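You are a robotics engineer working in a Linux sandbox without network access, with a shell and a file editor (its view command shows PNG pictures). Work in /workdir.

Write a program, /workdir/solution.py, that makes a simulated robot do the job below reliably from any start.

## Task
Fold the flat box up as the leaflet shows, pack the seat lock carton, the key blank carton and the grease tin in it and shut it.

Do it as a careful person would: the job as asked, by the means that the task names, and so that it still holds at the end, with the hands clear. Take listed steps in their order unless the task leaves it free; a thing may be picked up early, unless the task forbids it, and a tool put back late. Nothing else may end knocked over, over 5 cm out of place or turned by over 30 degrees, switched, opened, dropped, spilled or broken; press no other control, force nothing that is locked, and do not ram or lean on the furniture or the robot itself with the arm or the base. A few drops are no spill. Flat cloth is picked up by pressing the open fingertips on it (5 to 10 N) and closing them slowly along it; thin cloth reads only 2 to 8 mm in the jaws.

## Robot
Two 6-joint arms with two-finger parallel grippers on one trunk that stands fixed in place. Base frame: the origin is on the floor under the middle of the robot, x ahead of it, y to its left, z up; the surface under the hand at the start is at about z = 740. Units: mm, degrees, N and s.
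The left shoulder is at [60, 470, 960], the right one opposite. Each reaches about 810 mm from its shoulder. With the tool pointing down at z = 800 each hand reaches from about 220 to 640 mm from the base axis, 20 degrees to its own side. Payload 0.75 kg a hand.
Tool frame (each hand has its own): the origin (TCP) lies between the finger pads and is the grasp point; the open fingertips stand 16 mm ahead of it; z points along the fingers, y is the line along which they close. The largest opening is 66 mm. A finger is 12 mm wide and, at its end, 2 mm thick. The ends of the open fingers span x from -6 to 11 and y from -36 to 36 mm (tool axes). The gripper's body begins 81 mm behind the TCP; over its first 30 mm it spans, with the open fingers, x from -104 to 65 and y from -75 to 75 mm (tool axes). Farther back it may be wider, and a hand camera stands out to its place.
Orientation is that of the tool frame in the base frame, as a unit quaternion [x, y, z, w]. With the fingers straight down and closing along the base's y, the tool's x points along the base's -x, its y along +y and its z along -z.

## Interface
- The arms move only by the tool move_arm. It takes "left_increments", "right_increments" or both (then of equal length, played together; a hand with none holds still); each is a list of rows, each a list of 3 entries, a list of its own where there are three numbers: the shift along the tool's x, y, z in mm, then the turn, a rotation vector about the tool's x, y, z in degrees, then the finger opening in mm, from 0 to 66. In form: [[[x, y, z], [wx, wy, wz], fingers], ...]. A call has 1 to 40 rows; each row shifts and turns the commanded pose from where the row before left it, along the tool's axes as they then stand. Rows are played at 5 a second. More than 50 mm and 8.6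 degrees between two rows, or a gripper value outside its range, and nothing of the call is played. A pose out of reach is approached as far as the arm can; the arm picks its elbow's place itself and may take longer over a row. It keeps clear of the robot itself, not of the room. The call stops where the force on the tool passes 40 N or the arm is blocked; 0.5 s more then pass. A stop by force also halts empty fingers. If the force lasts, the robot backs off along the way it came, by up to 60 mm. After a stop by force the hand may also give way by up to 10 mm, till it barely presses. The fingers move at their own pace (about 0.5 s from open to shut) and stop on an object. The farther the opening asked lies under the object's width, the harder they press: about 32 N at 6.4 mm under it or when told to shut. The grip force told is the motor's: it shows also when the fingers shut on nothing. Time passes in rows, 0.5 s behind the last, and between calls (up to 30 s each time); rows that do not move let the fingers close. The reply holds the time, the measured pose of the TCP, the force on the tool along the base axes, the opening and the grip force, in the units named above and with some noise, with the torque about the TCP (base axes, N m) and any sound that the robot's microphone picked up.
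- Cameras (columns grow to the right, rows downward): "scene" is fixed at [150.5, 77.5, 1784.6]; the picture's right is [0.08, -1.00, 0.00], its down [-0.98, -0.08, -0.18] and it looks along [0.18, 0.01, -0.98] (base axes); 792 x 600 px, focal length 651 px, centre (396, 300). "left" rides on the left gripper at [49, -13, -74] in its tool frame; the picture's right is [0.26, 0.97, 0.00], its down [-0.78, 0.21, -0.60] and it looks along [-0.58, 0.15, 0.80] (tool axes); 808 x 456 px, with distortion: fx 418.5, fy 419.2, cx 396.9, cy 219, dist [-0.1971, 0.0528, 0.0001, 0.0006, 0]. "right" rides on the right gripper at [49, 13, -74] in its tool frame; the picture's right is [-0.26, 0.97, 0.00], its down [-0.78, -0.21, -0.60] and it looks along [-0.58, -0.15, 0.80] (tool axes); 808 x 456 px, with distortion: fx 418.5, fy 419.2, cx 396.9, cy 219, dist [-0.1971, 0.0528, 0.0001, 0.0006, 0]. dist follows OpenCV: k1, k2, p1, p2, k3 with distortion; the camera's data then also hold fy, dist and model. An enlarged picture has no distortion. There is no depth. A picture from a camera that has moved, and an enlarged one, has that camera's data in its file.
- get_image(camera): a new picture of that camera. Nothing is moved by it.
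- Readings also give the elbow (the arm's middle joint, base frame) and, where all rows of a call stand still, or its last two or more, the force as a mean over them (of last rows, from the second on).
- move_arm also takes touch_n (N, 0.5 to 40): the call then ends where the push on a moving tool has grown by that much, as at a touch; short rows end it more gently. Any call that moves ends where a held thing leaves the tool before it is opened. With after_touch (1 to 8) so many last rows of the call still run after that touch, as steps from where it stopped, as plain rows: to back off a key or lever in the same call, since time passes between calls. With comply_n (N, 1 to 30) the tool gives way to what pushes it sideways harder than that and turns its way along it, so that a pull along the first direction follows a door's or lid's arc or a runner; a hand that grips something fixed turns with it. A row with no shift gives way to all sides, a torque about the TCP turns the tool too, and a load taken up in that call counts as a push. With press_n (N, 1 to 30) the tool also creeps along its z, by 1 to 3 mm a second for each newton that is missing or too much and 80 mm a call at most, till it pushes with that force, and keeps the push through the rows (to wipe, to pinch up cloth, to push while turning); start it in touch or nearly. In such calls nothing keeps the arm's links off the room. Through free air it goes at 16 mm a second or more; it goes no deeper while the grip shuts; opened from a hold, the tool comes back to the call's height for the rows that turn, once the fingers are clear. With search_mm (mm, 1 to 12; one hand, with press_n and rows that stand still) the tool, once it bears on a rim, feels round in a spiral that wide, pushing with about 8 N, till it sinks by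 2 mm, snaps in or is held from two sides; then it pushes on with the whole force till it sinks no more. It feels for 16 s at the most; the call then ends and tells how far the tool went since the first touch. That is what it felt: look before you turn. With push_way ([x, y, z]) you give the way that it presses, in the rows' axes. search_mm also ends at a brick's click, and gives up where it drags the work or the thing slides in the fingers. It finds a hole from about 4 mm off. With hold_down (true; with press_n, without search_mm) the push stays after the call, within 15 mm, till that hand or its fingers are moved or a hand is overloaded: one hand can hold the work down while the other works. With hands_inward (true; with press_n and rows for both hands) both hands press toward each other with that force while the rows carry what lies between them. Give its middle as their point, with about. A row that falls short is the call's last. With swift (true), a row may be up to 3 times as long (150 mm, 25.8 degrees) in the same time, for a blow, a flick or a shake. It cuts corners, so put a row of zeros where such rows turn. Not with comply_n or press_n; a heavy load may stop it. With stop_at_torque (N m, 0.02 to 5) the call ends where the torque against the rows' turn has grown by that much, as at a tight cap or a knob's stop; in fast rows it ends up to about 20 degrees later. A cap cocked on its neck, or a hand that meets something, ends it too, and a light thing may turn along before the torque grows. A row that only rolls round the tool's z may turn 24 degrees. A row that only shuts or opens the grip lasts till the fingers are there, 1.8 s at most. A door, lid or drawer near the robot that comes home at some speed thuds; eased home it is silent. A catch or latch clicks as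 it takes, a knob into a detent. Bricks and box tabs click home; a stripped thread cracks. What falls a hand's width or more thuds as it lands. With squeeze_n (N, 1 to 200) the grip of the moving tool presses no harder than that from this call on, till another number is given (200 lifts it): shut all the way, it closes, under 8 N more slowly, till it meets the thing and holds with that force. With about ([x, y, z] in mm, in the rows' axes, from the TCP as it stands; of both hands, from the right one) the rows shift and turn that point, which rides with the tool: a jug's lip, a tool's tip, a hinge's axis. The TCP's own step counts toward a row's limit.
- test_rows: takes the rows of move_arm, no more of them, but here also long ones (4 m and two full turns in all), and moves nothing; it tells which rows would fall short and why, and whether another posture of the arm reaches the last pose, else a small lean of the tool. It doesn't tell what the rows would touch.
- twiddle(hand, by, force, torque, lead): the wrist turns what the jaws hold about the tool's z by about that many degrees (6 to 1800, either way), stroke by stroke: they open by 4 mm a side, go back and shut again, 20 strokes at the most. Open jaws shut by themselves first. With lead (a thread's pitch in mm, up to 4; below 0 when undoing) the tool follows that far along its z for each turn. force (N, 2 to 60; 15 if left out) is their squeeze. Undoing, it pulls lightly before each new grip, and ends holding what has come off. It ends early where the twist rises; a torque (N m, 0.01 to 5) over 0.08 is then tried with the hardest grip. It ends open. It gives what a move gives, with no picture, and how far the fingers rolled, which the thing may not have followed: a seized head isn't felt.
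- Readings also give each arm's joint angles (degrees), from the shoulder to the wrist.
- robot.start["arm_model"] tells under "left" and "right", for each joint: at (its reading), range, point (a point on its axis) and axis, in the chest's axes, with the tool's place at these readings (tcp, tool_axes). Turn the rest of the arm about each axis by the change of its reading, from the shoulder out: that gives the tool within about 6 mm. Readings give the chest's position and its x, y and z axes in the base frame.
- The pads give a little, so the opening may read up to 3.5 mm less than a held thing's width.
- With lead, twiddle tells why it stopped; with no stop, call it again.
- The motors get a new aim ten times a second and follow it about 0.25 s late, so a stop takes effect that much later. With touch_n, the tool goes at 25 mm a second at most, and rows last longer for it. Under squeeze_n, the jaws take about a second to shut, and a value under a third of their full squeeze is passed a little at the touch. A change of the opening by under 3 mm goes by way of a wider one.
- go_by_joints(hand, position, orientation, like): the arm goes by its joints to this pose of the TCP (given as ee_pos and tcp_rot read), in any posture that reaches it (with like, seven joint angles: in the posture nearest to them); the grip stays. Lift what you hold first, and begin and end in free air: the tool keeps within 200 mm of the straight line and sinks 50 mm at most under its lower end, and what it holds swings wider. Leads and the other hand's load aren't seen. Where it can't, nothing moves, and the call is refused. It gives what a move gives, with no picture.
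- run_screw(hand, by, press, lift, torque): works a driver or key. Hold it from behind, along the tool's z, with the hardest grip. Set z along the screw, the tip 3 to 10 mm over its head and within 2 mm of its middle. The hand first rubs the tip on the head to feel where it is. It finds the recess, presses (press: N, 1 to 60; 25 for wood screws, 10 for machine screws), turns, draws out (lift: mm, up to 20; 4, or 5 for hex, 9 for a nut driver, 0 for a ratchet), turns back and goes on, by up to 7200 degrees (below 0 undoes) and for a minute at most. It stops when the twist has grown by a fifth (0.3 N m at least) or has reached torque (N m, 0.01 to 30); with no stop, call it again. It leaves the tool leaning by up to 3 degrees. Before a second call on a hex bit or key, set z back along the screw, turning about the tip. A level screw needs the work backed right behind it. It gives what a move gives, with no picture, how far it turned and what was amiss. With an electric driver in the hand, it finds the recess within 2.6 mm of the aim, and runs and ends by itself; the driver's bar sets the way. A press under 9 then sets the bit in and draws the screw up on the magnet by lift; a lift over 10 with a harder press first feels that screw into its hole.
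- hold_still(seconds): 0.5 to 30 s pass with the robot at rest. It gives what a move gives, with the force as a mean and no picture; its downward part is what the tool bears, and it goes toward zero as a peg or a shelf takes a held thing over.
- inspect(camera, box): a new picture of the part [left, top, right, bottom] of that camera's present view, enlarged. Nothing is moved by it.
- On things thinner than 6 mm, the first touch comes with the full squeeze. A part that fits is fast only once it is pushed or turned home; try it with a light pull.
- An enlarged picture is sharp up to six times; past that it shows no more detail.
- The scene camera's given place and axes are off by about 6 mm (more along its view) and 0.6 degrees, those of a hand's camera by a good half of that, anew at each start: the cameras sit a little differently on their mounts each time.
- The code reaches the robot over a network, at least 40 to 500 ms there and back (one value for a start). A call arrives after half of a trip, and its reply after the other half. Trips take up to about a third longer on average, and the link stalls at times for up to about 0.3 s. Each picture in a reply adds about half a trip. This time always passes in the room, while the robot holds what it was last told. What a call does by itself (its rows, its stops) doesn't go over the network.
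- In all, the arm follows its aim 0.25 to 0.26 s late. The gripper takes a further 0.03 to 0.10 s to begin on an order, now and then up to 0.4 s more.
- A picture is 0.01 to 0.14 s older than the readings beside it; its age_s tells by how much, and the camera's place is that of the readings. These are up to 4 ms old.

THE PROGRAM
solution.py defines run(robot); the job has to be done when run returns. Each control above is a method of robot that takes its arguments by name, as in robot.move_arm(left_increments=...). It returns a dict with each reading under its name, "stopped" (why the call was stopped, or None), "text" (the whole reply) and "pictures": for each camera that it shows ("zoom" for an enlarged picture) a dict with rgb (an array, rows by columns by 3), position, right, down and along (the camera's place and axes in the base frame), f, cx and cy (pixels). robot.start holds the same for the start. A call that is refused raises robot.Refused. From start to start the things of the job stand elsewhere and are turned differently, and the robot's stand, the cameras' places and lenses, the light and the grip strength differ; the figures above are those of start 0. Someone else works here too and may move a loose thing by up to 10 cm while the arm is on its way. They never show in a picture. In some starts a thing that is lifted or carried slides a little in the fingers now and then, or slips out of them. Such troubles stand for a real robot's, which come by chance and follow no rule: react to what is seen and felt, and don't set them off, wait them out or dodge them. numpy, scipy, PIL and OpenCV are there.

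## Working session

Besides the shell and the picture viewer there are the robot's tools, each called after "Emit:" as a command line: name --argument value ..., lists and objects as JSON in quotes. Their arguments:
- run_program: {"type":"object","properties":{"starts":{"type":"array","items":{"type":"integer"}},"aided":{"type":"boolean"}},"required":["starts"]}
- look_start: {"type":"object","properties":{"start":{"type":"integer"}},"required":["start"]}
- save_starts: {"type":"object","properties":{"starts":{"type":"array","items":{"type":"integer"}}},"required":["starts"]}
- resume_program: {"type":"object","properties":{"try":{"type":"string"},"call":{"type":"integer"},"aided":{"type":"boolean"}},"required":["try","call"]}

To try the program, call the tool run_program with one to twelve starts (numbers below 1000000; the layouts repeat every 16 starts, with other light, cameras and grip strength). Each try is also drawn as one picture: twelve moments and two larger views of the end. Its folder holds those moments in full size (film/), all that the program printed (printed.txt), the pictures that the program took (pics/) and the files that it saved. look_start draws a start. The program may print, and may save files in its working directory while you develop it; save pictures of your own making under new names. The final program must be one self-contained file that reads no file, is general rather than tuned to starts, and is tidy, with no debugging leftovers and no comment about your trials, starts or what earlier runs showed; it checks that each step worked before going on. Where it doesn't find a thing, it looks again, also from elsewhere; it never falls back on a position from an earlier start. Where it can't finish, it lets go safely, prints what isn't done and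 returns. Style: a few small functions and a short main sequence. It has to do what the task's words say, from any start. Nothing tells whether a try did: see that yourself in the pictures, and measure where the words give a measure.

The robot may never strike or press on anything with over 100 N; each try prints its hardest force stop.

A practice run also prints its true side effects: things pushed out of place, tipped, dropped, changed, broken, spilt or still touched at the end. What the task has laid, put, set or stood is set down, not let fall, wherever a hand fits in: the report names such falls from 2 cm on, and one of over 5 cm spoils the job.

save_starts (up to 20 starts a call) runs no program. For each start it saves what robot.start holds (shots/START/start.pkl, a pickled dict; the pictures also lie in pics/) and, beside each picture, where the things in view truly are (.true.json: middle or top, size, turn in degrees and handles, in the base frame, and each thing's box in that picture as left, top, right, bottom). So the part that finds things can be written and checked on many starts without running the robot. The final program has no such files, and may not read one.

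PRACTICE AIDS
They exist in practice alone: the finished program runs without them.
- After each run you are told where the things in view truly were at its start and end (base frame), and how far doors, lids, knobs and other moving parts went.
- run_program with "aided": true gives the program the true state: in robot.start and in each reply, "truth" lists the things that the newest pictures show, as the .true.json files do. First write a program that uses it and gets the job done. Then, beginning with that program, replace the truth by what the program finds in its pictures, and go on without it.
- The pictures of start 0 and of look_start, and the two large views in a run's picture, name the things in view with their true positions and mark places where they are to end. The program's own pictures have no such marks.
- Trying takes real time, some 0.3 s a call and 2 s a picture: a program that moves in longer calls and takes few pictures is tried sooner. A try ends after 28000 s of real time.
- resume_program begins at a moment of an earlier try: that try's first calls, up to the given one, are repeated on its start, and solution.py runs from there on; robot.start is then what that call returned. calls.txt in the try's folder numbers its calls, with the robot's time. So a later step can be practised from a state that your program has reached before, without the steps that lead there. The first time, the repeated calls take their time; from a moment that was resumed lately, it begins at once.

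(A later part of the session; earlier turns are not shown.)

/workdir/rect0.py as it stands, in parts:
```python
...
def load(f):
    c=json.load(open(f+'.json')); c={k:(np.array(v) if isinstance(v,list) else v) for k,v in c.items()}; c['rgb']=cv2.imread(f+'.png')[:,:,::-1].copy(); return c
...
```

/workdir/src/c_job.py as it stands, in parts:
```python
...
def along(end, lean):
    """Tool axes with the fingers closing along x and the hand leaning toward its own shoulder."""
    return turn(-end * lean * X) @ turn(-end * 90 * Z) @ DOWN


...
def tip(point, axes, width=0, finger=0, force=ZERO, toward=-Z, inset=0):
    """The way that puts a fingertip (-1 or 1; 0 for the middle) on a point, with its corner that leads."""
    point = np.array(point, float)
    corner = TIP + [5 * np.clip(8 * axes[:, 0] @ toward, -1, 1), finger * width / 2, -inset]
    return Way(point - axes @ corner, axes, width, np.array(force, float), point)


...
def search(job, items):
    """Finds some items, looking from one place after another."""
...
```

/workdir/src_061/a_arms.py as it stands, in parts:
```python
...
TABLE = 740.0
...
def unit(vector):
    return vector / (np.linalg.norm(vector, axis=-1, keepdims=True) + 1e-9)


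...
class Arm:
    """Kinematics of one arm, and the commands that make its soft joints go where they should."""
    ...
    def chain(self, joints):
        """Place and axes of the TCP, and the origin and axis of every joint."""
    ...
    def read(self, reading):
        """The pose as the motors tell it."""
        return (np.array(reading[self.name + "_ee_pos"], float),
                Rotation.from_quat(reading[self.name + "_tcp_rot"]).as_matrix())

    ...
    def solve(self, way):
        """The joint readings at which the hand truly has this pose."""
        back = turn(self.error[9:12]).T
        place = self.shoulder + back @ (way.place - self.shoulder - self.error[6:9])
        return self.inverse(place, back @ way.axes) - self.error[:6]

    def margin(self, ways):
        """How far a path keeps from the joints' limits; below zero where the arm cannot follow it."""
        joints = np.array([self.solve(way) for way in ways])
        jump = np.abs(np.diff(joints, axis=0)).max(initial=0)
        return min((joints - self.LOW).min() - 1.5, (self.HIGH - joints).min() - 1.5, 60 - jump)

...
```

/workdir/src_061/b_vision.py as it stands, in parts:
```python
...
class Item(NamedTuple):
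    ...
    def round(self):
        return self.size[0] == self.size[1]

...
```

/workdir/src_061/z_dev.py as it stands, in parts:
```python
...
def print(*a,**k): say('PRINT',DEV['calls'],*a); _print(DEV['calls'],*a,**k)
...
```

```bash
cd /workdir; for s in 7 8 0; do echo "--- $s"; grep -n -A28 "lock_front" runs/062_start$s/log.txt | cut -c1-210 | head -34; done
```

```text
--- 7
60:== 308 lock_front front
61-  bring 308
62-  look 317 hold (392,12,1.8) err(5.1,-1.5,0.2) front42 top45 FS91 FFE88/91 FBE93/105 NS90 NFE86 NBE94/88
63-  look 337  (392,14,2.5) err(5.0,-1.7,0.2) front90 top70/90 inner106/90 FBE88/104 NFE90/102 NBE89
64-  look 342 hold (392,14,2.7) err(5.2,-1.5,0.2) front90 top71/90 inner105/90 FS88 FFE90 FBE87/92 NS88 NFE90 NBE89/75
65-  look 348  (392,14,2.5) err(5.2,-1.1,0.4) front89 top71/90 inner105/90 FBE87/92 NFE90 NBE89/75
66-  look 353 hold (392,15,2.5) err(5.4,-1.8,0.4) front90 top70/90 inner105/90 FS88 FFE90 FBE87/93 NS88 NFE90 NBE89/75
67-  look 359  (392,15,2.8) err(5.4,-0.9,0.1) front89 top70/90 inner105/90 FBE87/93 NFE90 NBE89/75
68-  look 366 hold (394,-14,1.7) err(5.4,-1.5,0.4) front90 top71/90 inner104/90 FS88 FFE90 FBE87/93 NS88 NFE90 NBE88/75
69-PRINT 368 Not done (the box has moved): the seat lock carton is not packed, the key blank carton is not packed, the grease tin is not packed, the lid is not shut
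--- 8
63:== 357 lock_front front
64-  bring 357
65-  look 366 hold (402,13,2.1) err(-5.4,-0.2,0.2) front39 top43 FS92 FFE88 FBE87/91 NS92 NFE88 NBE93
66-  NOTE 372 stopped in row 3 (right hand): the held thing left the tool; the commanded pose is now the measured one
67-  look 389  (402,13,2.1) err(-5.2,-0.1,0.3) front90 top70/90 inner108/90 FBE86/92 NFE90/96 NBE89/93
68-  look 394 hold (402,13,2.1) err(-5.0,-0.2,0.4) front90 top70/90 inner107/90 FS88 FFE90 FBE86/90 NS88 NFE90 NBE89/75
69-  look 400  (402,13,2.1) err(-4.9,-0.1,0.4) front90 top70/90 inner107/90 FBE86/90 NFE90 NBE89/75
70-  look 405 hold (402,13,2.1) err(-4.9,-0.0,0.5) front90 top71/90 inner107/90 FS88 FFE90 FBE86/90 NS88 NFE90 NBE89/75
71-  look 411  (403,13,2.2) err(-4.7,0.4,0.3) front90 top70/90 inner107/90 FBE86/90 NFE90 NBE89/75
72-  look 416 hold (403,13,2.1) err(-4.7,0.4,0.4) front90 top71/90 inner106/90 FS88 FFE90 FBE86/90 NS88 NFE90 NBE89/75
73-  look 422  (403,13,2.2) err(-4.7,0.5,0.3) front90 top70/90 inner106/90 FBE86/90 NFE90 NBE89/75
74-== 422 turn_ear far back ear
75-== 422 turn_ear near back ear
76-  bring 422
77-  look 427 hold (403,13,2.3) err(-4.5,0.4,0.3) front90 top70/90 inner106/90 FS88 FFE90 FBE86/90 NS88 NFE90 NBE89/75
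78-  look 438  (403,14,2.4) err(-4.8,-0.2,0.2) front90 top70/90 inner105/90 FBE86/91 NFE90 NBE93
79-== 438 crease_wing far wing
80-  bring 438
81-  room 438
82-  look 445  (403,14,2.4) err(-4.8,-0.2,0.2) front90 top70/90 inner105/90 FBE86/91 NFE90 NBE93
83-  drag 445 [398.2  13.7] 3 right
84-  look 455  (396,-113,0.3) err(-4.6,0.2,0.3) front89 top70/90 inner105/90 FS88 FFE90 NS88 NFE90 NBE93
85-  look 460 hold (396,-112,0.4) err(-4.5,-0.1,0.3) inner105/90 FS88 FBE86/91 NS88 NFE90 NBE95
86-  look 476  (398,-111,1.8) err(-5.7,0.2,0.0) front47/90 top48/90 inner56/90 FS75/90 FFE78/90 NS75/90 NFE78/90 NBE93
87-== 476 crease_wing near wing
88-  bring 476
89-  look 481 hold (399,-110,1.8) err(-6.1,-0.1,-0.1) FS77/90 FFE75/90 FBE94/82 FW91 NS75/90 NBE93
90-  look 497  (400,-112,2.1) err(-5.9,0.6,-0.2) front46/90 top47/90 inner56/90 FS76/90 FFE75/90 NS74/90 NFE77/90 NBE93 NW90
91-== 497 crease_flap flap
--- 0
54:== 290 lock_front front
55-  bring 290
56-  room 290
57-  look 297  (397,15,5.7) err(4.6,0.5,0.3) front45 top43 FBE87 NFE74/76 NBE88
58-  drag 297 [401.7  15.1] 6 left
59-  look 307  (387,10,0.2) err(4.5,0.4,0.2) front43 top43 FBE87 NFE74/76 NBE88
60-  look 316 hold (387,9,0.2) err(4.8,0.9,0.3) front37 top43 FS90 FFE86 FBE92 NS90 NFE86 NBE94/89
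61-  NOTE 322 stopped in row 3 (right hand): the held thing left the tool; the commanded pose is now the measured one
62-  NOTE 325 stopped in row 2 (right hand): the held thing left the tool; the commanded pose is now the measured one
63-  NOTE 334 heard: click, click
64-  look 340  (388,11,0.3) err(4.8,0.4,0.4) front90 top80/90 inner98/90 FBE87/92 NFE90/102 NBE89
65-== 340 turn_ear far back ear
66-  bring 340
67-  look 345 hold (388,11,0.3) err(4.9,0.5,0.4) front89 top87/90 inner92 FS91 FFE90 FBE87/75 NS91 NFE90 NBE89/75
68-  look 356  (389,10,-0.7) err(5.1,0.7,0.5) front89 top90 inner89 FBE93 NFE90 NBE89/75
69-== 356 turn_ear near back ear
70-  bring 356
71-  look 361 hold (389,10,-0.8) err(4.9,0.7,0.6) front89 top90 inner89 FS89 FFE90 FBE93 NS91 NFE90 NBE89/75
72-  look 372  (389,10,-0.9) err(5.2,0.8,0.7) front89 top90 inner89 FBE93 NFE90 NBE93
73-== 372 crease_wing far wing
74-  bring 372
75-  room 372
76-  look 379  (389,10,-0.9) err(5.2,0.8,0.7) front89 top90 inner89 FFE90 FBE93/95 NBE93
77-  drag 379 [394.2  10.7] 0 right
78-  look 389  (387,-115,0.0) err(5.9,0.3,0.4) front89 top90 inner89 FS89 FFE90 FBE93/96 NS91 NBE93
79-  look 394 hold (387,-115,0.1) err(5.5,0.6,0.4) top90 inner89 FS89 FBE93/96 NS91 NBE93
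80-  look 410  (388,-114,0.7) err(5.4,0.5,0.6) front89 top90 inner89 FS89 FFE90 FW91 NS91 NBE93
81-== 410 crease_wing near wing
82-  bring 410
```

```bash
cd /workdir; for d in runs/059_* runs/06*; do [ -f $d/log.txt ] && { echo "--- $d"; awk '/== .* lock_front/{f=1;next} /==/{f=0} f' $d/log.txt | grep -E "look|NOTE" | sed -E 's/\([0-9,.-]*\)//; s/err\([^)]*\)//; s/the held thing left.*//; s/ [FN][FB]E[0-9/]*//g' | head -8 | cut -c1-100 | paste -sd'|' | tr -s ' '; }; done
```

```text
--- runs/059_start1
 look 316 hold front41/38 top29/53 inner22/0 FS92 NS90/88| NOTE 325 stopped in row 3 (right hand): | NOTE 331 stopped in row 2 (right hand): | NOTE 332 stopped in row 1 (right hand): | look 355 front90 top75/85 inner104/77| NOTE 358 heard: click, click| look 361 hold front90 top81/90 inner98/90 FS89 NS89| look 368 front89 top81/90 inner98/90
--- runs/059_start10
 look 356 hold front40 top30/50 inner21/0 FS92 NS88| NOTE 365 stopped in row 3 (left hand): | NOTE 373 stopped in row 2 (left hand): | NOTE 374 heard: click, click| look 393 front90 top81/-7 inner98/89
--- runs/059_start14
 look 460 hold tilt4 front40 top34/50 inner15/0 back4/0 FS90 NS86/82| look 491 front90 top80/102 inner100/84| NOTE 494 heard: click, click| look 497 hold front90 top81/90 inner98/90 FS89 NS89| look 504 front89 top82/90 inner97/90
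--- runs/059_start2

--- runs/059_start3
 look 316 hold front41/34 FS65 NS72| look 322 front41/34 top24/51 inner19/0| look 329 front41/34 top24/51 inner19/0| look 339 front41/35 top24/50 inner19/0| look 345 hold front41/35 top24/50 inner19/0 FS64 NS72| look 362 front51 top24/42 inner19/0| look 376 hold front48 top24/44 inner19/0 FS62 NS72| look 382 front48 top24/43 inner19/0
--- runs/059_start6
 look 293 hold front40 FS92 NS72| look 299 front40 top24/40 inner16/0| look 306 front40 top24/40 inner16/0| look 316 front40 top24/40 inner16/0| look 330 hold front40 top24/40 inner16/0 FS92 NS72| look 336 front40 top24/38 inner16/3| look 343 front40 top24/37 inner16/4| look 353 front39 top24/36 inner16/4
--- runs/060_start3

--- runs/061_start3
 look 336 front48 top44| look 346 front45 top44| look 360 hold front42 top44 FS90 NS90/95| NOTE 375 stopped in row 2 (right hand): | NOTE 376 heard: click, click| look 395 front90 top82/92 inner98/94
--- runs/062_start0
 look 297 front45 top43| look 307 front43 top43| look 316 hold front37 top43 FS90 NS90| NOTE 322 stopped in row 3 (right hand): | NOTE 325 stopped in row 2 (right hand): | NOTE 334 heard: click, click| look 340 front90 top80/90 inner98/90
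--- runs/062_start2
 look 277 hold front38 top41 FS91 NS87| NOTE 283 stopped in row 3 (right hand): | NOTE 286 stopped in row 2 (right hand): | NOTE 287 stopped in row 1 (right hand): | NOTE 289 heard: click, click| look 302 front90 top81/92 inner98/94
--- runs/062_start4
 look 291 front48 top42| look 301 front46/48 top42| look 310 hold front42 top42 FS92 NS89| NOTE 316 stopped in row 3 (left hand): | NOTE 324 heard: click, click| look 333 front90 top80/92 inner98/94
--- runs/062_start5
 look 372 hold front37 top53 FS89 NS84| NOTE 378 stopped in row 3 (right hand): | NOTE 382 stopped in row 2 (right hand): | NOTE 383 heard: click, click| look 396 front89 top83/92 inner96
--- runs/062_start7
 look 317 hold front42 top45 FS91 NS90| look 337 front90 top70/90 inner106/90| look 342 hold front90 top71/90 inner105/90 FS88 NS88| look 348 front89 top71/90 inner105/90| look 353 hold front90 top70/90 inner105/90 FS88 NS88| look 359 front89 top70/90 inner105/90| look 366 hold front90 top71/90 inner104/90 FS88 NS88
--- runs/062_start8
 look 366 hold front39 top43 FS92 NS92| NOTE 372 stopped in row 3 (right hand): | look 389 front90 top70/90 inner108/90| look 394 hold front90 top70/90 inner107/90 FS88 NS88| look 400 front90 top70/90 inner107/90| look 405 hold front90 top71/90 inner107/90 FS88 NS88| look 411 front90 top70/90 inner107/90| look 416 hold front90 top71/90 inner106/90 FS88 NS88
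```

```bash
cd /workdir; cat t10.py; cat t9.py; python3 - <<'E'
import json,glob
f=sorted(glob.glob('shots/0/pics/*scene*.true.json'))[0]
d=json.load(open(f))
for t in (d if isinstance(d,list) else d.get('things',d)):
    if 'inner' in t['name'] or 'top' in t['name'] or 'front wall' in t['name'] or t['name']=='flat box' or 'flap' in t['name']: print(t)
E
```

```text
exec(open('dv.py').read())
np.set_printoptions(precision=1,suppress=True,linewidth=250)
def dump(name,a,b):
  R=Run(name); j=R.job_at(a)
  for c,kw,act,arms in R.D['track']:
    if a<=c<=b:
      o=''
      for k in (0,1):
        if ('left','right')[k]+'_increments' in kw:
            jn,h,bias,cmd,meas,f,F,uns=arms[k]; A=j.arms[k]
            p=A.true_pose(jn,A.error)[0]; o+=f" {'lr'[k]} p{np.round(p).astype(int)} e{A.true_pose(meas,A.error)[0]-p} f{np.round(f)} F{np.round(F)}"
      print(c,o)
for s in sys.argv[1:]:
    n,a,b=s.split(':'); dump(n,int(a),int(b)); print()
exec(open('dv.py').read())
R=Run(sys.argv[1]); ims=[]
for c in map(int,sys.argv[2].split(',')):
    c=min(R.calls,key=lambda x:abs(x-c)); im=cv2.imread(R.file[c]); 
    if len(sys.argv)>5:
        l,t,r,b=map(float,sys.argv[5].split(',')); h,w=im.shape[:2]; im=im[int(t*h):int(b*h),int(l*w):int(r*w)].copy()
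    cv2.putText(im,str(c),(5,25),0,.8,(0,0,255),2); ims.append(im)
print(im.shape); sheet(ims,int(sys.argv[3]),float(sys.argv[4]))
{'name': 'flat box', 'centre': [374.0, 86.0, 741.0], 'size': [163.0, 138.0, 3.0], 'yaw': 9.0, 'tilt': 0, 'foot_top_z': [740.0, 743.0], 'box': [356, 221, 449, 327]}
{'name': 'flat box inner wall', 'centre': [397.0, -58.0, 741.0], 'handles': [[400.0, -73.0, 741.0]], 'moves': 'turns', 'axis': [-0.99, -0.16, 0.0], 'pivot': [394.0, -35.0, 741.0], 'now': 0.0, 'shut_open': [90.0, 0.0], 'box': [472, 220, 510, 315]}
{'name': 'flat box wall top', 'centre': [393.0, -32.0, 741.0], 'moves': 'turns', 'axis': [-0.99, -0.16, 0.0], 'pivot': [392.0, -28.0, 741.0], 'now': -0.0, 'shut_open': [90.0, 0.0], 'box': [468, 221, 482, 315]}
{'name': 'flat box front wall', 'centre': [389.0, -5.0, 741.0], 'moves': 'turns', 'axis': [-0.99, -0.16, 0.0], 'pivot': [385.0, 18.0, 741.0], 'now': -0.0, 'shut_open': [90.0, 0.0], 'box': [439, 218, 479, 320]}
```

```bash
cd /workdir; python3 t10.py 062_start7:321:333 062_start8:371:383 062_start2:282:296 | cut -c1-120; cat dv.py
```

```text
321  l p[396  37 783] e[ 1.7 -2.9  4.1] f[-0.  0. -6.] F[-2.  2. 13.] r p[402 -45 799] e[ 1.2 -2.5 -4.4] f[ 0. -0. -3.] 
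322  r p[402 -41 787] e[ 2.5 -1.7  0.7] f[ 0. -2. -2.] F[ -9. -10.   6.]
323  r p[402 -46 775] e[-1.7  0.6 -4.6] f[ 0.  0. -8.] F[ 7.  8. 10.]
324  r p[402 -46 760] e[-1.6  2.3  4.4] f[  0.   0. -12.] F[ -9. -10.  24.]
325  r p[402 -49 760] e[-1.8  2.5  4.6] f[ 0.  0. -4.] F[ 6. 11.  2.]
326  r p[402 -51 759] e[0.1 1.  4.7] f[ 0.  0. -4.] F[-0. -1.  2.]
327  r p[402 -53 759] e[0.1 2.8 5.2] f[ 0.  0. -4.] F[ 7. 12.  4.]
328  r p[402 -54 759] e[-0.1  2.   4.8] f[ 0.  0. -4.] F[-0.  0.  0.]
329  r p[402 -52 760] e[ 0.1 -0.3 -0.3] f[ 0.  0. -4.] F[-10. -12.   9.]
330  r p[402 -52 760] e[ 1.9 -2.2  0.5] f[0. 0. 0.] F[ -8. -10.   7.]
331  r p[402 -52 830] e[-0.1 -1.9  3.6] f[0. 0. 0.] F[ 0.  1. -6.]
332  l p[396  37 783] e[ 1.8 -4.7  4.3] f[-0. -0.  1.] F[ 1. -0.  4.]
333  l p[396  37 853] e[-3.8 -1.  -2. ] f[0. 0. 0.] F[ 7. -5. -8.]

371  r p[402 -39 787] e[ 3.7 -2.5  0.9] f[ 0. -2. -2.] F[ -8. -12.   7.]
372  r p[402 -43 775] e[ 4.3 -2.5  0.4] f[ 0.  0. -8.] F[-0.  0. -2.]
373  l p[396  40 783] e[ 2.6 -1.1  3.3] f[-0.  0. -6.] F[ 5. -5. 12.] r p[402 -43 775] e[ 1.8 -2.8 -2.3] f[ 0.  0. -8.] 
374  r p[402 -43 760] e[-3.4 -0.9 -0.9] f[  0.   0. -12.] F[ -8. -11.  21.]
375  r p[402 -46 760] e[-3.4 -1.1 -0.4] f[ 0.  0. -4.] F[ 2.  3. -0.]
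376  r p[403 -48 759] e[-2.5 -2.1 -0.3] f[ 0.  0. -4.] F[ 9. 12. -0.]
377  r p[403 -50 759] e[-2.5 -0.8  0.2] f[ 0.  0. -4.] F[ 9. 13. -1.]
378  r p[403 -51 759] e[-1.7 -0.5 -0.6] f[ 0.  0. -4.] F[11. 15.  0.]
379  r p[403 -49 760] e[-1.  -3.3 -0.7] f[ 0.  0. -4.] F[-12. -14.  11.]
380  r p[403 -49 760] e[ 2.  -4.7  0.4] f[0. 0. 0.] F[ -9. -11.   6.]
381  r p[403 -49 830] e[ 2.9 -1.   0.1] f[0. 0. 0.] F[ 2.  2. -6.]
382  l p[396  40 783] e[2.7 1.  4. ] f[-0. -0.  1.] F[-3.  3. 12.]
383  l p[396  40 853] e[-1.1  1.  -4.5] f[0. 0. 0.] F[ 6. -5. -9.]

282  r p[397 -35 787] e[ 2.6 -1.1  1.7] f[ 0. -2. -2.] F[ -8. -11.   7.]
283  r p[397 -40 775] e[ 2.8 -1.1  1. ] f[ 0.  0. -8.] F[ 3.  4. -1.]
284  l p[390  43 783] e[ 2.6 -1.7  3.7] f[-0.  0. -6.] F[ 5. -5. 12.] r p[397 -40 775] e[ 2.  -1.6 -0.9] f[ 0.  0. -8.] 
285  r p[397 -40 760] e[-2.4 -0.1  5.1] f[  0.   0. -12.] F[-6. -7. 27.]
286  r p[397 -43 760] e[-2.5  0.1  5.1] f[ 0.  0. -4.] F[ 3.  4. -2.]
287  l p[390  43 783] e[ 2.9 -0.6  3.8] f[-0.  0. -6.] F[-3.  2.  2.] r p[397 -43 760] e[ 0.4 -2.3  0.1] f[ 0.  0. -4.] 
288  l p[390  43 783] e[ 3.2 -0.4  3.3] f[-0.  0. -6.] F[ 6. -4. 13.] r p[397 -43 760] e[ 0.2 -2.3 -0.2] f[ 0.  0. -4.] 
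289  r p[398 -45 759] e[-0.6 -0.3 -0.3] f[ 0.  0. -4.] F[ 8. 10. -2.]
290  r p[398 -47 759] e[-1.1  1.3  0.2] f[ 0.  0. -4.] F[10. 14. -0.]
291  r p[398 -48 759] e[-2.1  1.1  0.7] f[ 0.  0. -4.] F[ 2.  4. -3.]
292  r p[398 -46 760] e[-2.2 -1.5 -0.3] f[ 0.  0. -4.] F[ -9. -12.   9.]
293  r p[398 -46 760] e[-0.2 -2.4  0.5] f[0. 0. 0.] F[-2. -2.  5.]
294  r p[398 -46 830] e[-1.5  2.   4.5] f[0. 0. 0.] F[ 2.  1. -6.]
295  l p[390  43 783] e[2.7 0.1 3.4] f[-0. -0.  1.] F[3. 0. 7.]
296  l p[390  43 853] e[-1.5  0.3 -3.5] f[0. 0. 0.] F[ 7. -5. -8.]

# offline helpers: load the program and a run's logged pictures
import glob,pickle,json,os,sys,time
for f in sorted(glob.glob('/workdir/src/[a-y]_*.py')): exec(compile(open(f).read(),f,'exec'))
RESUME=None;OPTIONS={};CHECK=False;OFFLINE=True
exec(open('/workdir/col.py').read().split('def panel_frames')[0])
_s=open('/workdir/src/z_dev.py').read(); exec(_s.split('class Proxy')[0]); exec('def state'+_s.split('def state')[1].split('_init=')[0])
class Run:
    def __init__(s,name):
        s.d=sorted(glob.glob(f'/workdir/runs/{name}*'),key=len)[0]; D=pickle.load(open(s.d+'/dev.pkl','rb')); s.log=D['log']; s.snaps=D['snaps']; s.D=D
        fs=sorted((f for f in glob.glob(s.d+'/pics/*.png') if not os.path.basename(f).startswith('000')),key=lambda f:int(os.path.basename(f).split('_')[0]))
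        s.calls=sorted(k for k in s.log if isinstance(k,int)); s.file=dict(zip(s.calls[::-1],fs[::-1])); s.looks=sorted(k[1] for k in s.log if not isinstance(k,int) and k[0]=='look')
    def job(s,st):
        j=Job.__new__(Job); j.arms=[Arm.__new__(Arm) for _ in 'lr']; j.stand=Stand(); restore(j,st); return j
    def job_at(s,call):
        ks=[k for k in s.snaps if k[0]<=call]; return s.job(pickle.loads(s.snaps[max(ks) if ks else min(s.snaps)]))
    def picture(s,call):
        (cam,p),=s.log[call]['pictures'].items(); assert cam in s.file[call],(cam,s.file[call]); return cam,dict(p,rgb=cv2.imread(s.file[call])[...,::-1].copy())
    def shot(s,call,job):
        cam,p=s.picture(call); return Shot({a.name:a for a in job.arms}.get(cam,job.stand),p,s.log[call]['reading'])
def draw(view,box=None,items=(),color=(0,255,0)):
    im=view.rgb[...,::-1].copy()
    if box is not None:
        for c in box.slabs(): cv2.polylines(im,[np.int32(16*view.camera.project(c[1::2]))],True,color,1,cv2.LINE_AA,4)
    for it in items:
        if it: cv2.polylines(im,[cv2.convexHull(np.int32(16*view.camera.project(it.corners())))],True,(255,0,255),1,cv2.LINE_AA,4)
    return im
def sheet(ims,cols,scale=1,out='/workdir/pics/m.png'):
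    ims=[cv2.resize(i,None,fx=scale,fy=scale,interpolation=cv2.INTER_AREA) for i in ims]; h=max(i.shape[0] for i in ims); w=max(i.shape[1] for i in ims)
    S=np.zeros((h*((len(ims)+cols-1)//cols),w*cols,3),np.uint8)
    for k,i in enumerate(ims): S[k//cols*h:k//cols*h+i.shape[0],k%cols*w:k%cols*w+i.shape[1]]=i if i.ndim==3 else i[...,None]
    cv2.imwrite(out,S)
```

```bash
cd /workdir; sed -n 1,30p runs/062_start0/log.txt | cut -c1-200; echo; sed -n 5,40p runs/062_start5/log.txt | cut -c1-200; echo;  sed -n 5,32p runs/062_start8/log.txt | cut -c1-200; echo; grep -B3 -A3 "reach" runs/062_start7/log.txt | cut -c1-250
```

```text
cal 52 (374,86,9.0) err(4.1,0.3,0.5) 
scene [-1.4  0.  -7.2 -0.   0.   0.1]
left [ 0.9 -0.1 -0.1 -2.   0.4  3.6  2.5 -0.2  0.3  0.1 -0.1  0.1 -5.   1.4  0.9  0.1 -0.2  0.1]
right [ 0.5  0.2 -0.2 -1.  -1.5 -1.4 -0.4  0.2 -0.8  0.  -0.3  0.  -3.5  0.4 -0.5 -0.2  0.  -0.1]
  room 52
  transfer 54 seat lock carton [ 334.1 -274.4  739.4] 83 -> [array([ 536., -268.,  740.]), array([ 540., -276.,  740.]), array([ 544., -272.,  740.]), array([ 544., -296.,  740.])]
  transfer 68 key blank carton [ 493.1 -121.   739.4] 168 -> [array([ 520., -352.,  740.]), array([ 544., -352.,  740.]), array([ 568., -356.,  740.]), array([ 588., -356.,  740.])]
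== 82 raise_side far side
  bring 82
  room 82
  look 88  (374,86,9.1) err(4.5,0.1,0.4) 
  slide 88 [378.2  86.3] 10
  NOTE 93 stopped in row 6 (left hand): the force on the tool passed its limit at 40 N (the readings are from after the stop); the commanded pose is now the measured one
PRINT 93 Folding the far side: stopped in row 6 (left hand): the force on the tool passed its limit at 40 N (the readings are from after the stop); the commanded pose is now the measured one
  look 103  (378,81,7.6) err(4.5,0.1,0.4) 
  bring 103
  room 103
  look 110  (378,81,7.6) err(4.5,0.1,0.4) 
  slide 110 [382.4  81.5] 8
  look 124  (395,17,3.3) err(4.9,0.2,0.3) 
  room 124
  look 131  (395,17,3.3) err(4.9,0.2,0.3) 
  slide 131 [400.2  17.1] 4
  look 145  (392,11,1.2) err(4.9,-0.1,0.4) 
  look 150 hold (392,11,1.3) err(4.9,0.1,0.3) 
  look 166  (389,13,3.4) err(4.6,-0.0,0.3) 
== 166 raise_side near side
  bring 166
  look 171 hold (389,13,3.3) err(4.8,0.1,0.3) FS69
  look 187  (389,12,3.5) err(4.6,0.3,0.3) 

  room 101
  transfer 103 seat lock carton [ 440.6 -217.1  739.9] 6 -> [array([ 536., -256.,  740.]), array([ 560., -268.,  740.]), array([ 568., -264.,  740.]), array([ 572., -276.,  740.])]
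  NOTE 110 stopped in row 6 (right hand): the held thing left the tool; the commanded pose is now the measured one
PRINT 110 Putting the seat lock carton aside: stopped in row 6 (right hand): the held thing left the tool; the commanded pose is now the measured one
  transfer 117 seat lock carton [ 445.9 -215.4  739.9] 4 -> [array([ 540., -256.,  740.]), array([ 560., -264.,  740.]), array([ 568., -276.,  740.]), array([ 572., -280.,  740.])]
  transfer 131 key blank carton [ 461.3 -323.6  739.8] 174 -> [array([ 448., -364.,  740.]), array([ 476., -364.,  740.]), array([ 468., -368.,  740.]), array([ 452., -372.,  740.])]
PRINT 138 Putting the key blank carton aside: missed the key blank carton
== 143 raise_side far side
  bring 143
  room 143
  look 149  (475,20,-14.2) err(-3.8,1.4,0.4) 
  slide 149 [471.1  21.4] -14
  NOTE 158 stopped in row 2 (right hand): the force on the tool passed its limit at 40 N (the readings are from after the stop); the commanded pose is now the measured one
PRINT 158 Folding the far side: stopped in row 2 (right hand): the force on the tool passed its limit at 40 N (the readings are from after the stop); the commanded pose is now the measured one
  look 171  (414,10,-5.4) err(-3.7,0.9,0.4) 
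  bring 171
  room 171
  look 178  (414,10,-5.4) err(-3.8,0.9,0.4) 
  slide 178 [410.1  10.9] -5
  NOTE 187 stopped in row 2 (left hand): the force on the tool passed its limit at 40 N (the readings are from after the stop); the commanded pose is now the measured one
PRINT 187 Folding the far side: stopped in row 2 (left hand): the force on the tool passed its limit at 40 N (the readings are from after the stop); the commanded pose is now the measured one
  look 197  (406,10,-3.2) err(-3.7,0.7,0.3) 
  bring 197
  room 197
  look 204  (406,10,-3.2) err(-3.7,0.8,0.3) 
  slide 204 [402.   10.6] -3
  look 218  (395,8,-1.9) err(-3.7,1.0,0.4) 
  look 223 hold (395,8,-1.9) err(-3.6,1.1,0.4) 
  look 239  (391,11,0.8) err(-3.4,1.1,0.4) 
== 239 raise_side near side
  bring 239
  look 244 hold (391,11,0.8) err(-3.5,1.1,0.5) FS69
  look 260  (392,9,1.5) err(-3.7,0.9,0.5) 
== 260 turn_ear far back ear
  bring 260
  look 265 hold (392,9,1.6) err(-3.7,1.2,0.4) FS69 NS71

  room 52
  transfer 54 seat lock carton [ 442.4 -297.   739.6] 61 -> [array([ 536., -272.,  740.]), array([ 540., -264.,  740.]), array([ 544., -272.,  740.]), array([ 544., -296.,  740.])]
  transfer 68 key blank carton [ 333.9 -325.1  739.8] 178 -> [array([ 452., -364.,  740.]), array([ 476., -364.,  740.]), array([ 484., -364.,  740.]), array([ 420., -368.,  740.])]
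== 82 raise_side far side
  bring 82
  room 82
  look 88  (412,-2,19.2) err(-5.3,-0.1,0.4) 
  slide 88 [406.3  -1.8] 20
  look 105  (413,9,8.9) err(-5.2,-0.0,0.3) 
  room 105
  look 112  (413,9,8.9) err(-5.2,-0.0,0.3) 
  slide 112 [408.    9.3] 9
  look 129  (411,13,5.1) err(-5.3,0.1,0.3) 
  room 129
  look 136  (411,13,5.1) err(-5.3,-0.1,0.3) 
  slide 136 [405.8  12.6] 5
  look 153  (409,13,5.0) err(-4.9,-0.1,0.2) 
  room 153
  look 160  (409,13,5.0) err(-4.9,-0.2,0.2) 
  slide 160 [404.2  13.2] 5
  look 174  (407,12,3.7) err(-5.3,-0.4,0.1) 
  room 174
  look 181  (407,12,3.7) err(-5.2,-0.3,0.1) 
  slide 181 [402.1  11.6] 4
  look 195  (404,11,3.1) err(-5.1,-0.0,0.2) 
  look 200 hold (404,11,3.1) err(-5.3,-0.1,0.2) 
  look 216  (401,14,5.4) err(-5.3,-0.2,0.1) 
== 216 raise_side near side

== 170 turn_ear near back ear
  bring 170
  look 175 hold (392,11,2.6) err(5.1,-1.6,0.2) FS62 FBE87 NS72
  NOTE 177 left hand out of reach, approached as far as the arm can: row 5 (row 5: the arm would meet the robot's body; short by 4.0 mm and 0.0 degrees)
PRINT 177 Folding the near back ear: out of reach
  look 187  (385,3,1.9) err(5.0,-2.1,0.2) FBE87
  bring 187
  look 192 hold (385,3,1.9) err(5.0,-1.8,0.2) FS62 FBE87 NS71
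  NOTE 194 left hand out of reach, approached as far as the arm can: row 5 (row 5: the arm would meet the robot's body; short by 6.0 mm and 0.0 degrees)
PRINT 194 Folding the near back ear: out of reach
  look 204  (382,-2,1.2) err(4.7,-2.2,0.2) 
  bring 204
  room 204
```

```bash
cd /workdir; python3 t10.py 062_start0:92:94 062_start5:153:159 062_start5:182:188 062_start8:92:100 062_start8:140:148 | cut -c1-170; sed -n 315,350p src/c_job.py
```

```text
92  l p[363 244 767] e[ 0.6  1.2 -1.1] f[ 0. -0. -0.] F[-0. -1.  4.]
93  l p[402 168 761] e[-34.1  73.9   1.7] f[ 2. -4. -8.] F[ 4. -2.  0.] r p[402 -18 761] e[-4.3 73.8  5.5] f[ 0. -4. -8.] F[ -9. -13.   2.]
94  l p[368 242 762] e[ 0.1 -0.1 -0.1] f[0. 0. 0.] F[ 0. -0.  1.]

153  l p[470 184 767] e[ 1.3 -0.8 -0. ] f[-0. -0. -0.] F[ 2. -1.  4.]
154  l p[350 168 761] e[-1.3  2.9 -2.2] f[-4. -1. -8.] F[ 9. -2.  3.] r p[350 -18 761] e[-1.1 -2.4 -1. ] f[-4. -1. -8.] F[8. 5. 2.]
155  l p[351 165 761] e[-2.5  5.9 -2.7] f[-4. -1. -8.] F[-6. 12. 17.] r p[351 -16 761] e[-1.7 -4.7 -1.5] f[-4. -1. -8.] F[ -7. -14.  20.]
156  l p[352 162 761] e[-3.5  8.7 -2.8] f[-4. -1. -8.] F[-7. 17. 22.] r p[352 -13 761] e[-2.2 -6.9 -1.6] f[-4. -1. -8.] F[ -8. -20.  22.]
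157  l p[354 159 761] e[-4.2 11.3 -2.9] f[-4. -1. -8.] F[-10.  19.  26.] r p[352 -11 761] e[-2.5 -9.4 -2. ] f[-4. -1. -8.] F[-11. -23.  26.]
158  l p[354 157 761] e[-3.6 12.  -2.5] f[-4. -1. -8.] F[ 5. -4.  3.] r p[352  -9 761] e[-3.2 -9.4 -1.1] f[-4. -1. -8.] F[ 3.  5. -1.]
159  l p[351 169 758] e[-1.9 -0.7  0.8] f[0. 0. 0.] F[ 0. -2.  1.]

182  l p[404 170 767] e[-0.2 -0.1 -0.8] f[-0. -0. -0.] F[ 1. -1.  3.]
183  l p[370 168 761] e[-2.3  2.8 -2. ] f[-4. -0. -8.] F[10. -4.  2.] r p[370 -18 761] e[-3.3 -1.  -1.2] f[-4. -1. -8.] F[10.  8.  4.]
184  l p[372 165 761] e[-4.1  5.6 -2.9] f[-4. -0. -8.] F[-9. 13. 21.] r p[373 -17 761] e[-6.  -1.8 -1.7] f[-4. -1. -8.] F[ -8. -14.  19.]
185  l p[374 162 761] e[-5.5  8.2 -2.9] f[-4. -0. -8.] F[-12.  18.  24.] r p[376 -16 761] e[-8.5 -2.4 -1.9] f[-4. -1. -8.] F[-10. -17.  21.]
186  l p[375 160 761] e[-6.8 10.9 -3. ] f[-4. -0. -8.] F[-15.  22.  28.] r p[378 -16 761] e[-10.8  -3.   -2. ] f[-4. -1. -8.] F[-14. -20.  23.]
187  l p[377 157 761] e[-7.1 13.2 -1.6] f[-4. -0. -8.] F[0. 0. 1.] r p[381 -15 761] e[-12.2  -2.1  -1.1] f[-4. -1. -8.] F[4. 4. 2.]
188  l p[370 170 759] e[-2.7 -1.6  0. ] f[0. 0. 0.] F[-3.  1.  2.]

92  l p[337 141 767] e[-0.3  0.2 -1.1] f[ 0.  0. -0.] F[-0.  1.  4.]
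93  l p[374 168 761] e[-1.2 -3.2  0.2] f[ 4.  2. -8.] F[-11.   2.  13.] r p[374 -18 761] e[-0.7 -0.5 -0.4] f[-4.  2. -8.] F[10.  6.  2.]
94  l p[375 171 761] e[-0.7 -2.9 -0. ] f[ 4.  2. -8.] F[ 3. -8.  7.] r p[374 -17 761] e[-5.1  2.5 -0.4] f[-4.  2. -8.] F[-4. -9.  8.]
95  l p[374 171 761] e[ 0.1 -2.1 -0. ] f[ 4.  2. -8.] F[ 1. -7.  4.] r p[379 -20 761] e[-9.7  5.8 -0.9] f[-4.  2. -8.] F[ -6. -10.  13.]
96  l p[374 170 761] e[ 0.9 -1.3 -0.1] f[ 4.  2. -8.] F[ 2. -8.  7.] r p[383 -24 761] e[-14.2   9.3  -0.9] f[-4.  2. -8.] F[-5. -8. 14.]
97  l p[373 169 761] e[ 1.9 -0.5 -0. ] f[ 4.  2. -8.] F[ 1. -5.  5.] r p[388 -27 761] e[-18.4  12.6  -0.9] f[-4.  2. -8.] F[-8. -8. 14.]
98  l p[375 169 801] e[ 2.4 -0.8  0.2] f[ 0.  0. -0.] F[ 0. -1. -8.] r p[370 -15 801] e[1.2 1.1 0.4] f[-0.  0. -0.] F[ 1.  1. -6.]
99  l p[300 300 930] e[ 0.2  1.2 -0.3] f[0. 0. 0.] F[ 7. -5. -3.] r p[ 300 -300  930] e[-0.4 -0.6  0.6] f[0. 0. 0.] F[ 8.  5. -1.]

140  l p[375 168 767] e[ 1.2  0.1 -0.4] f[-0.  0. -0.] F[ 2. -1.  3.]
141  l p[374 168 761] e[1.1 0.1 0.5] f[-3. -4. -8.] F[ 4.  3. 12.] r p[374 -18 761] e[ 1.4 -3.1 -0.5] f[-4. -0. -8.] F[12.  8.  4.]
142  l p[373 168 761] e[2.1 0.3 0.5] f[-3. -4. -8.] F[7. 1. 7.] r p[373 -15 761] e[ 2.7 -6.  -1. ] f[-4. -0. -8.] F[ -6. -16.  20.]
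143  l p[372 168 761] e[ 0.7 -0.4  0.5] f[-3. -4. -8.] F[ 8. -2.  1.] r p[371 -12 761] e[ 4.1 -8.7 -1. ] f[-4. -0. -8.] F[ -5. -14.  19.]
144  l p[373 168 761] e[-1.9 -1.5  0.5] f[-3. -4. -8.] F[-4.  6.  5.] r p[370  -9 761] e[  5.6 -10.8  -0.8] f[-4. -0. -8.] F[ -6. -19.  21.]
145  l p[376 169 761] e[-4.9 -3.4  0.1] f[-3. -4. -8.] F[-7. 10. 15.] r p[369  -7 761] e[  7.4 -12.1  -0.9] f[-4. -0. -8.] F[ -7. -21.  23.]
146  l p[371 166 801] e[ 0.9 -0.1 -0.1] f[-0. -0. -0.] F[ 1.  0. -7.] r p[376 -19 801] e[ 0.6  0.6 -0.2] f[-0. -0. -0.] F[-0.  0. -6.]
147  l p[300 300 930] e[ 0.9  2.4 -1. ] f[0. 0. 0.] F[ 6. -4. -3.] r p[ 300 -300  930] e[-1.2  0.   1.1] f[0. 0. 0.] F[ 7.  6. -2.]

def between(box, goal, share):
    return box.changed({name: box[name] + share * (goal[name] - box[name]) for name in ("x", "y", "yaw")})


def bare_table(top, things):
    """The even stretches of the table's colour that lie round some things, and so end at the table's edges."""
    rings = [grown(thing, 14) & ~grown(thing, 3) & top.clear for thing in map(top.covered, things)]
    tones = np.stack([top.tan, top.red - top.green, top.green], -1)
    alike = abs(tones - np.median(tones[np.any(rings, 0)], axis=0)) < (0.09, 0.04, 0.4)
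    even = cv2.morphologyEx(tones, cv2.MORPH_GRADIENT, disc(1)) < (0.06, 0.04, 0.07)
    stretches = ndimage.label(ndimage.binary_opening((alike & even).all(-1)))[0]
    chosen = [np.bincount(stretches[ring & (stretches > 0)], minlength=1).argmax() for ring in rings]
    return ndimage.binary_closing(np.isin(stretches, chosen) & (stretches > 0))


def station(job, y):
    """The box square to the robot, at some y of its own."""
    return job.box.changed({"x": WORK_X, "y": y * job.box.lid, "yaw": 0})


def work_area(job, top, y):
    """What the box covers on its way to a station, and what the hands take up round it."""
    solids = [corners for share in np.linspace(0, 1, 8) for corners in between(job.box, station(job, y), share).slabs()]
    return top.covered(solids + [np.array([(WORK_X + x, end * job.box.lid, TABLE) for x in (-half, half) for end in ends])
                                 for half, *ends in WORK_AREAS])


def free_spots(job, top, item, y):
    """Some places for an item on bare table, off the work area, as near the middle as they come."""
    free = bare_table(top, (job.box.slabs(), [item.corners()])) | grown(top.covered([item.corners()]), 4)
    room = np.ones(((item.size[0] + 24) // 4, (item.size[1] + 36) // 4), np.uint8)
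    fits = cv2.erode(np.uint8(free & ~grown(work_area(job, top, y), 4)), room, borderValue=0)
    places = top.camera.on_plane(np.argwhere(fits)[:, ::-1].astype(float), TABLE)
    places = places[places[:, 0] > WORK_X]
    order = np.linalg.norm(places - (450, np.copysign(270, item.place[1]), TABLE), axis=1).argsort()
    return [item._replace(place=place, yaw=0.0) for place in places[order[:40:13]]]
```

```bash
cd /workdir; python3 - <<'E'
import glob,re
for d in sorted(glob.glob('runs/05[89]*')+glob.glob('runs/06*')):
    try: L=open(d+'/log.txt').read().split('\n')
    except: continue
    last=None; out=[]
    for i,l in enumerate(L):
        m=re.search(r'look \d+ +\(([-\d.,]*)\) err\(([-\d.]*),',l)
        if m: last=m.group(1)
        if l.startswith('  slide'):
            nxt=next(k for k in L[i:] if 'look' in k); stop=any('force on' in k for k in L[i:L.index(nxt)])
            out.append(f"{last}->{re.search(r'[(]([-0-9.,]*)',nxt).group(1)}{'!' if stop else ''}")
    if out: print(d[5:],' '.join(out))
E
cat dry.py
```

```text
059_start1 426,-125,17.6->402,1,7.4 402,1,7.4->392,9,2.2
059_start10 403,30,6.9->391,-7,0.9
059_start14 391,48,-30.3->392,4,-17.3 392,4,-17.3->391,-6,-10.9 391,-6,-10.9->391,-9,-7.7 391,-9,-7.7->390,-8,-6.2 390,-8,-6.2->390,-9,-5.0 390,-9,-5.0->390,-9,-4.3 390,-9,-4.3->390,-9,-3.8 390,-9,-3.8->390,-9,-3.1
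059_start3 321,-175,22.2->389,-13,7.9 389,-13,7.9->396,8,4.1
059_start6 356,26,-11.1->370,18,-7.6 370,18,-7.7->378,16,-4.8
062_start0 374,86,9.1->378,81,7.6! 378,81,7.6->395,17,3.3 395,17,3.3->392,11,1.2
062_start2 489,-12,-7.8->405,4,-3.5 405,4,-3.5->392,8,-2.1
062_start4 469,28,-7.9->405,-7,-3.9 405,-7,-3.9->391,-10,-2.2
062_start5 475,20,-14.2->414,10,-5.4! 414,10,-5.4->406,10,-3.2! 406,10,-3.2->395,8,-1.9
062_start7 390,-153,-2.5->399,-10,1.1 399,-10,1.1->394,9,0.9
062_start8 412,-2,19.2->413,9,8.9 413,9,8.9->411,13,5.1 411,13,5.1->409,13,5.0 409,13,5.0->407,12,3.7 407,12,3.7->404,11,3.1
# dry run of the folds: joint margins and clearances over the tolerated box places
from dv import *
st=pickle.load(open('shots/0/start.pkl','rb'))
class Fake:
    start=st; Refused=KeyError
    def reply(s,**k):
        r=dict(st,stopped=None,text='')
        for a in s.job.arms:
            p,R=a.chain(a.joints)[:2]; r.update({a.name+'_ee_pos':p,a.name+'_tcp_rot':Rotation.from_matrix(R).as_quat(),a.name+'_grip_force':5,a.name+'_width':10})
        return r
    move_arm=go_by_joints=reply
S={}
def look(job,expected=None):
    job.send({arm:Way(np.array([300,300*arm.side,TABLE+190]),along(arm.side,8),66) for arm in job.arms if arm is not job.holder}); job.box=job.box.changed(expected or {})
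Job.look=look; play=Rig.play; margin=Arm.margin
def low(k,v,tag):
    if v<S.get((ACT,k),(999,))[0]: S[ACT,k]=v,tag
def p2(job,paths,carrying=False):
    for a,w in paths.items():
        J=np.array([a.solve(x) for x in w]); m=np.minimum(J-a.LOW,a.HIGH-J).min(0); low('joint',m.min(),f'{a.name[0]}J{m.argmin()+1}'); low('jump',60-abs(np.diff(np.r_[[a.joints],J],axis=0)).max(),a.name[0])
        for x in w:
            W=world(*x[:3]); k=min((k for k in W if k[0]!='f'),key=lambda k:W[k][:,2].min()); low('table',W[k][:,2].min()-TABLE,k)
            P=np.vstack(list(W.values())); low('body',np.maximum(P[:,0]-190,P[:,2]-850).min(),a.name[0]+str(x.place.round())+str(P[np.maximum(P[:,0]-190,P[:,2]-850).argmin()].round()))
    for i in range(max(map(len,paths.values()))):
        w=[paths[a][min(i,len(paths[a])-1)] if a in paths else a.way for a in job.arms]
        if np.linalg.norm(w[0].place-w[1].place)<260 and FULL: g=handsep(w[0][:3],w[1][:3]); low('hands',g[0],g[1]+'/'+g[2]+str((w[1].place-job.box.origin).round()))
    play(job,paths,carrying)
Rig.play=p2; Arm.margin=lambda s,w:1
for dx,dy,da in [(0,0,0)]+list(product((-1,1),repeat=3)):
    FULL=not dx; r=Fake(); job=r.job=Job(r); job.box=Box(1,{})
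    for step in TRAY_FOLDS+[None]+LID_FOLDS+[SHUTTING]:
        if not step: lock(job); continue
        ACT=step.action.__name__+' '+step.panel; job.box=job.box.changed(dict(x=WORK_X+dx*SLACK[0],y=step.y+dy*SLACK[1],yaw=da*SLACK[2]))
        if len(sys.argv)<2 or step.action.__name__ in sys.argv: job.look(); step.action(job,step.panel); job.release()
        job.look(step.expected) if len(sys.argv)<2 else setattr(job,'box',job.box.changed(step.expected))
for act in dict.fromkeys(a for a,_ in S): print(f'{act:26}',*(f'{k} {v[0]:.0f} {v[1]};' for (a,k),v in S.items() if a==act))
```

```bash
cd /workdir; cat > t17.py <<'E'
from dv import *
st=pickle.load(open('shots/0/start.pkl','rb')); a=Arm('left',st)
def C(way):
    j=a.solve(way); place,_,o,h=a.chain(j); J=np.cross(h,(way.point-o))  # mm/rad
    return J.T@np.diag(1/np.degrees(a.STIFFNESS)/1000)@J, a.margin([way])
for p in [(368,242),(390,170),(350,160),(390,100),(390,20),(300,-20)]:
    for lean in (-15,0,10,20,35):
        w=tip((*p,TABLE+3),along(1,lean)); c,m=C(w)
        r=unit(np.array([p[0]-60,p[1]-470,0.]))
        # normal force growth per newton of friction, moving radially out / along -y / along +x
        print(p,lean,'margin %.0f'%m,'czz %.2f'%c[2,2],' '.join('%.2f'%((c[2]@d)/c[2,2]) for d in (r,-Y,X)),'lat',np.round([c[0,0],c[1,1]],1))
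E
python3 t17.py
```

```text
(368, 242) -15 margin 35 czz 0.75 0.83 0.45 0.70 lat [1.8 2.2]
(368, 242) 0 margin 31 czz 0.76 0.98 0.59 0.79 lat [1.9 2. ]
(368, 242) 10 margin 24 czz 0.78 1.03 0.59 0.85 lat [2.  1.8]
(368, 242) 20 margin 21 czz 0.78 1.01 0.54 0.86 lat [2.1 1.6]
(368, 242) 35 margin 27 czz 0.80 0.92 0.52 0.77 lat [2.1 1.6]
(390, 170) -15 margin 25 czz 1.02 0.69 0.42 0.55 lat [2.2 2.4]
(390, 170) 0 margin 31 czz 1.03 0.81 0.55 0.60 lat [2.2 2.3]
(390, 170) 10 margin 31 czz 1.06 0.86 0.57 0.64 lat [2.3 2.2]
(390, 170) 20 margin 24 czz 1.07 0.87 0.55 0.68 lat [2.4 2. ]
(390, 170) 35 margin 25 czz 1.09 0.82 0.51 0.64 lat [2.4 1.9]
(350, 160) -15 margin 28 czz 0.92 0.72 0.49 0.53 lat [2.2 2.2]
(350, 160) 0 margin 34 czz 0.93 0.87 0.63 0.59 lat [2.2 2.1]
(350, 160) 10 margin 27 czz 0.96 0.92 0.66 0.64 lat [2.2 2. ]
(350, 160) 20 margin 20 czz 0.97 0.93 0.63 0.69 lat [2.4 1.7]
(350, 160) 35 margin 22 czz 0.99 0.86 0.60 0.62 lat [2.4 1.6]
(390, 100) -15 margin 16 czz 1.26 0.59 0.40 0.44 lat [2.7 2.4]
(390, 100) 0 margin 24 czz 1.28 0.70 0.52 0.47 lat [2.7 2.4]
(390, 100) 10 margin 28 czz 1.31 0.75 0.56 0.50 lat [2.7 2.3]
(390, 100) 20 margin 27 czz 1.34 0.78 0.56 0.54 lat [2.7 2.1]
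(390, 100) 35 margin 23 czz 1.35 0.74 0.52 0.53 lat [2.8 1.9]
(390, 20) -15 margin -10 czz 1.60 0.44 0.32 0.30 lat [3.5 2.3]
(390, 20) 0 margin 12 czz 1.62 0.58 0.46 0.34 lat [3.5 2.4]
(390, 20) 10 margin 17 czz 1.66 0.63 0.51 0.36 lat [3.4 2.4]
(390, 20) 20 margin 22 czz 1.72 0.67 0.53 0.40 lat [3.4 2.3]
(390, 20) 35 margin 23 czz 1.74 0.65 0.50 0.43 lat [3.5 2. ]
(300, -20) -15 margin 0 czz 1.52 0.46 0.40 0.24 lat [4.  1.7]
(300, -20) 0 margin 15 czz 1.55 0.60 0.54 0.27 lat [3.9 1.9]
(300, -20) 10 margin 20 czz 1.60 0.66 0.60 0.29 lat [3.7 1.9]
(300, -20) 20 margin 25 czz 1.65 0.70 0.62 0.32 lat [3.6 1.8]
(300, -20) 35 margin 14 czz 1.66 0.68 0.58 0.36 lat [3.8 1.5]
```

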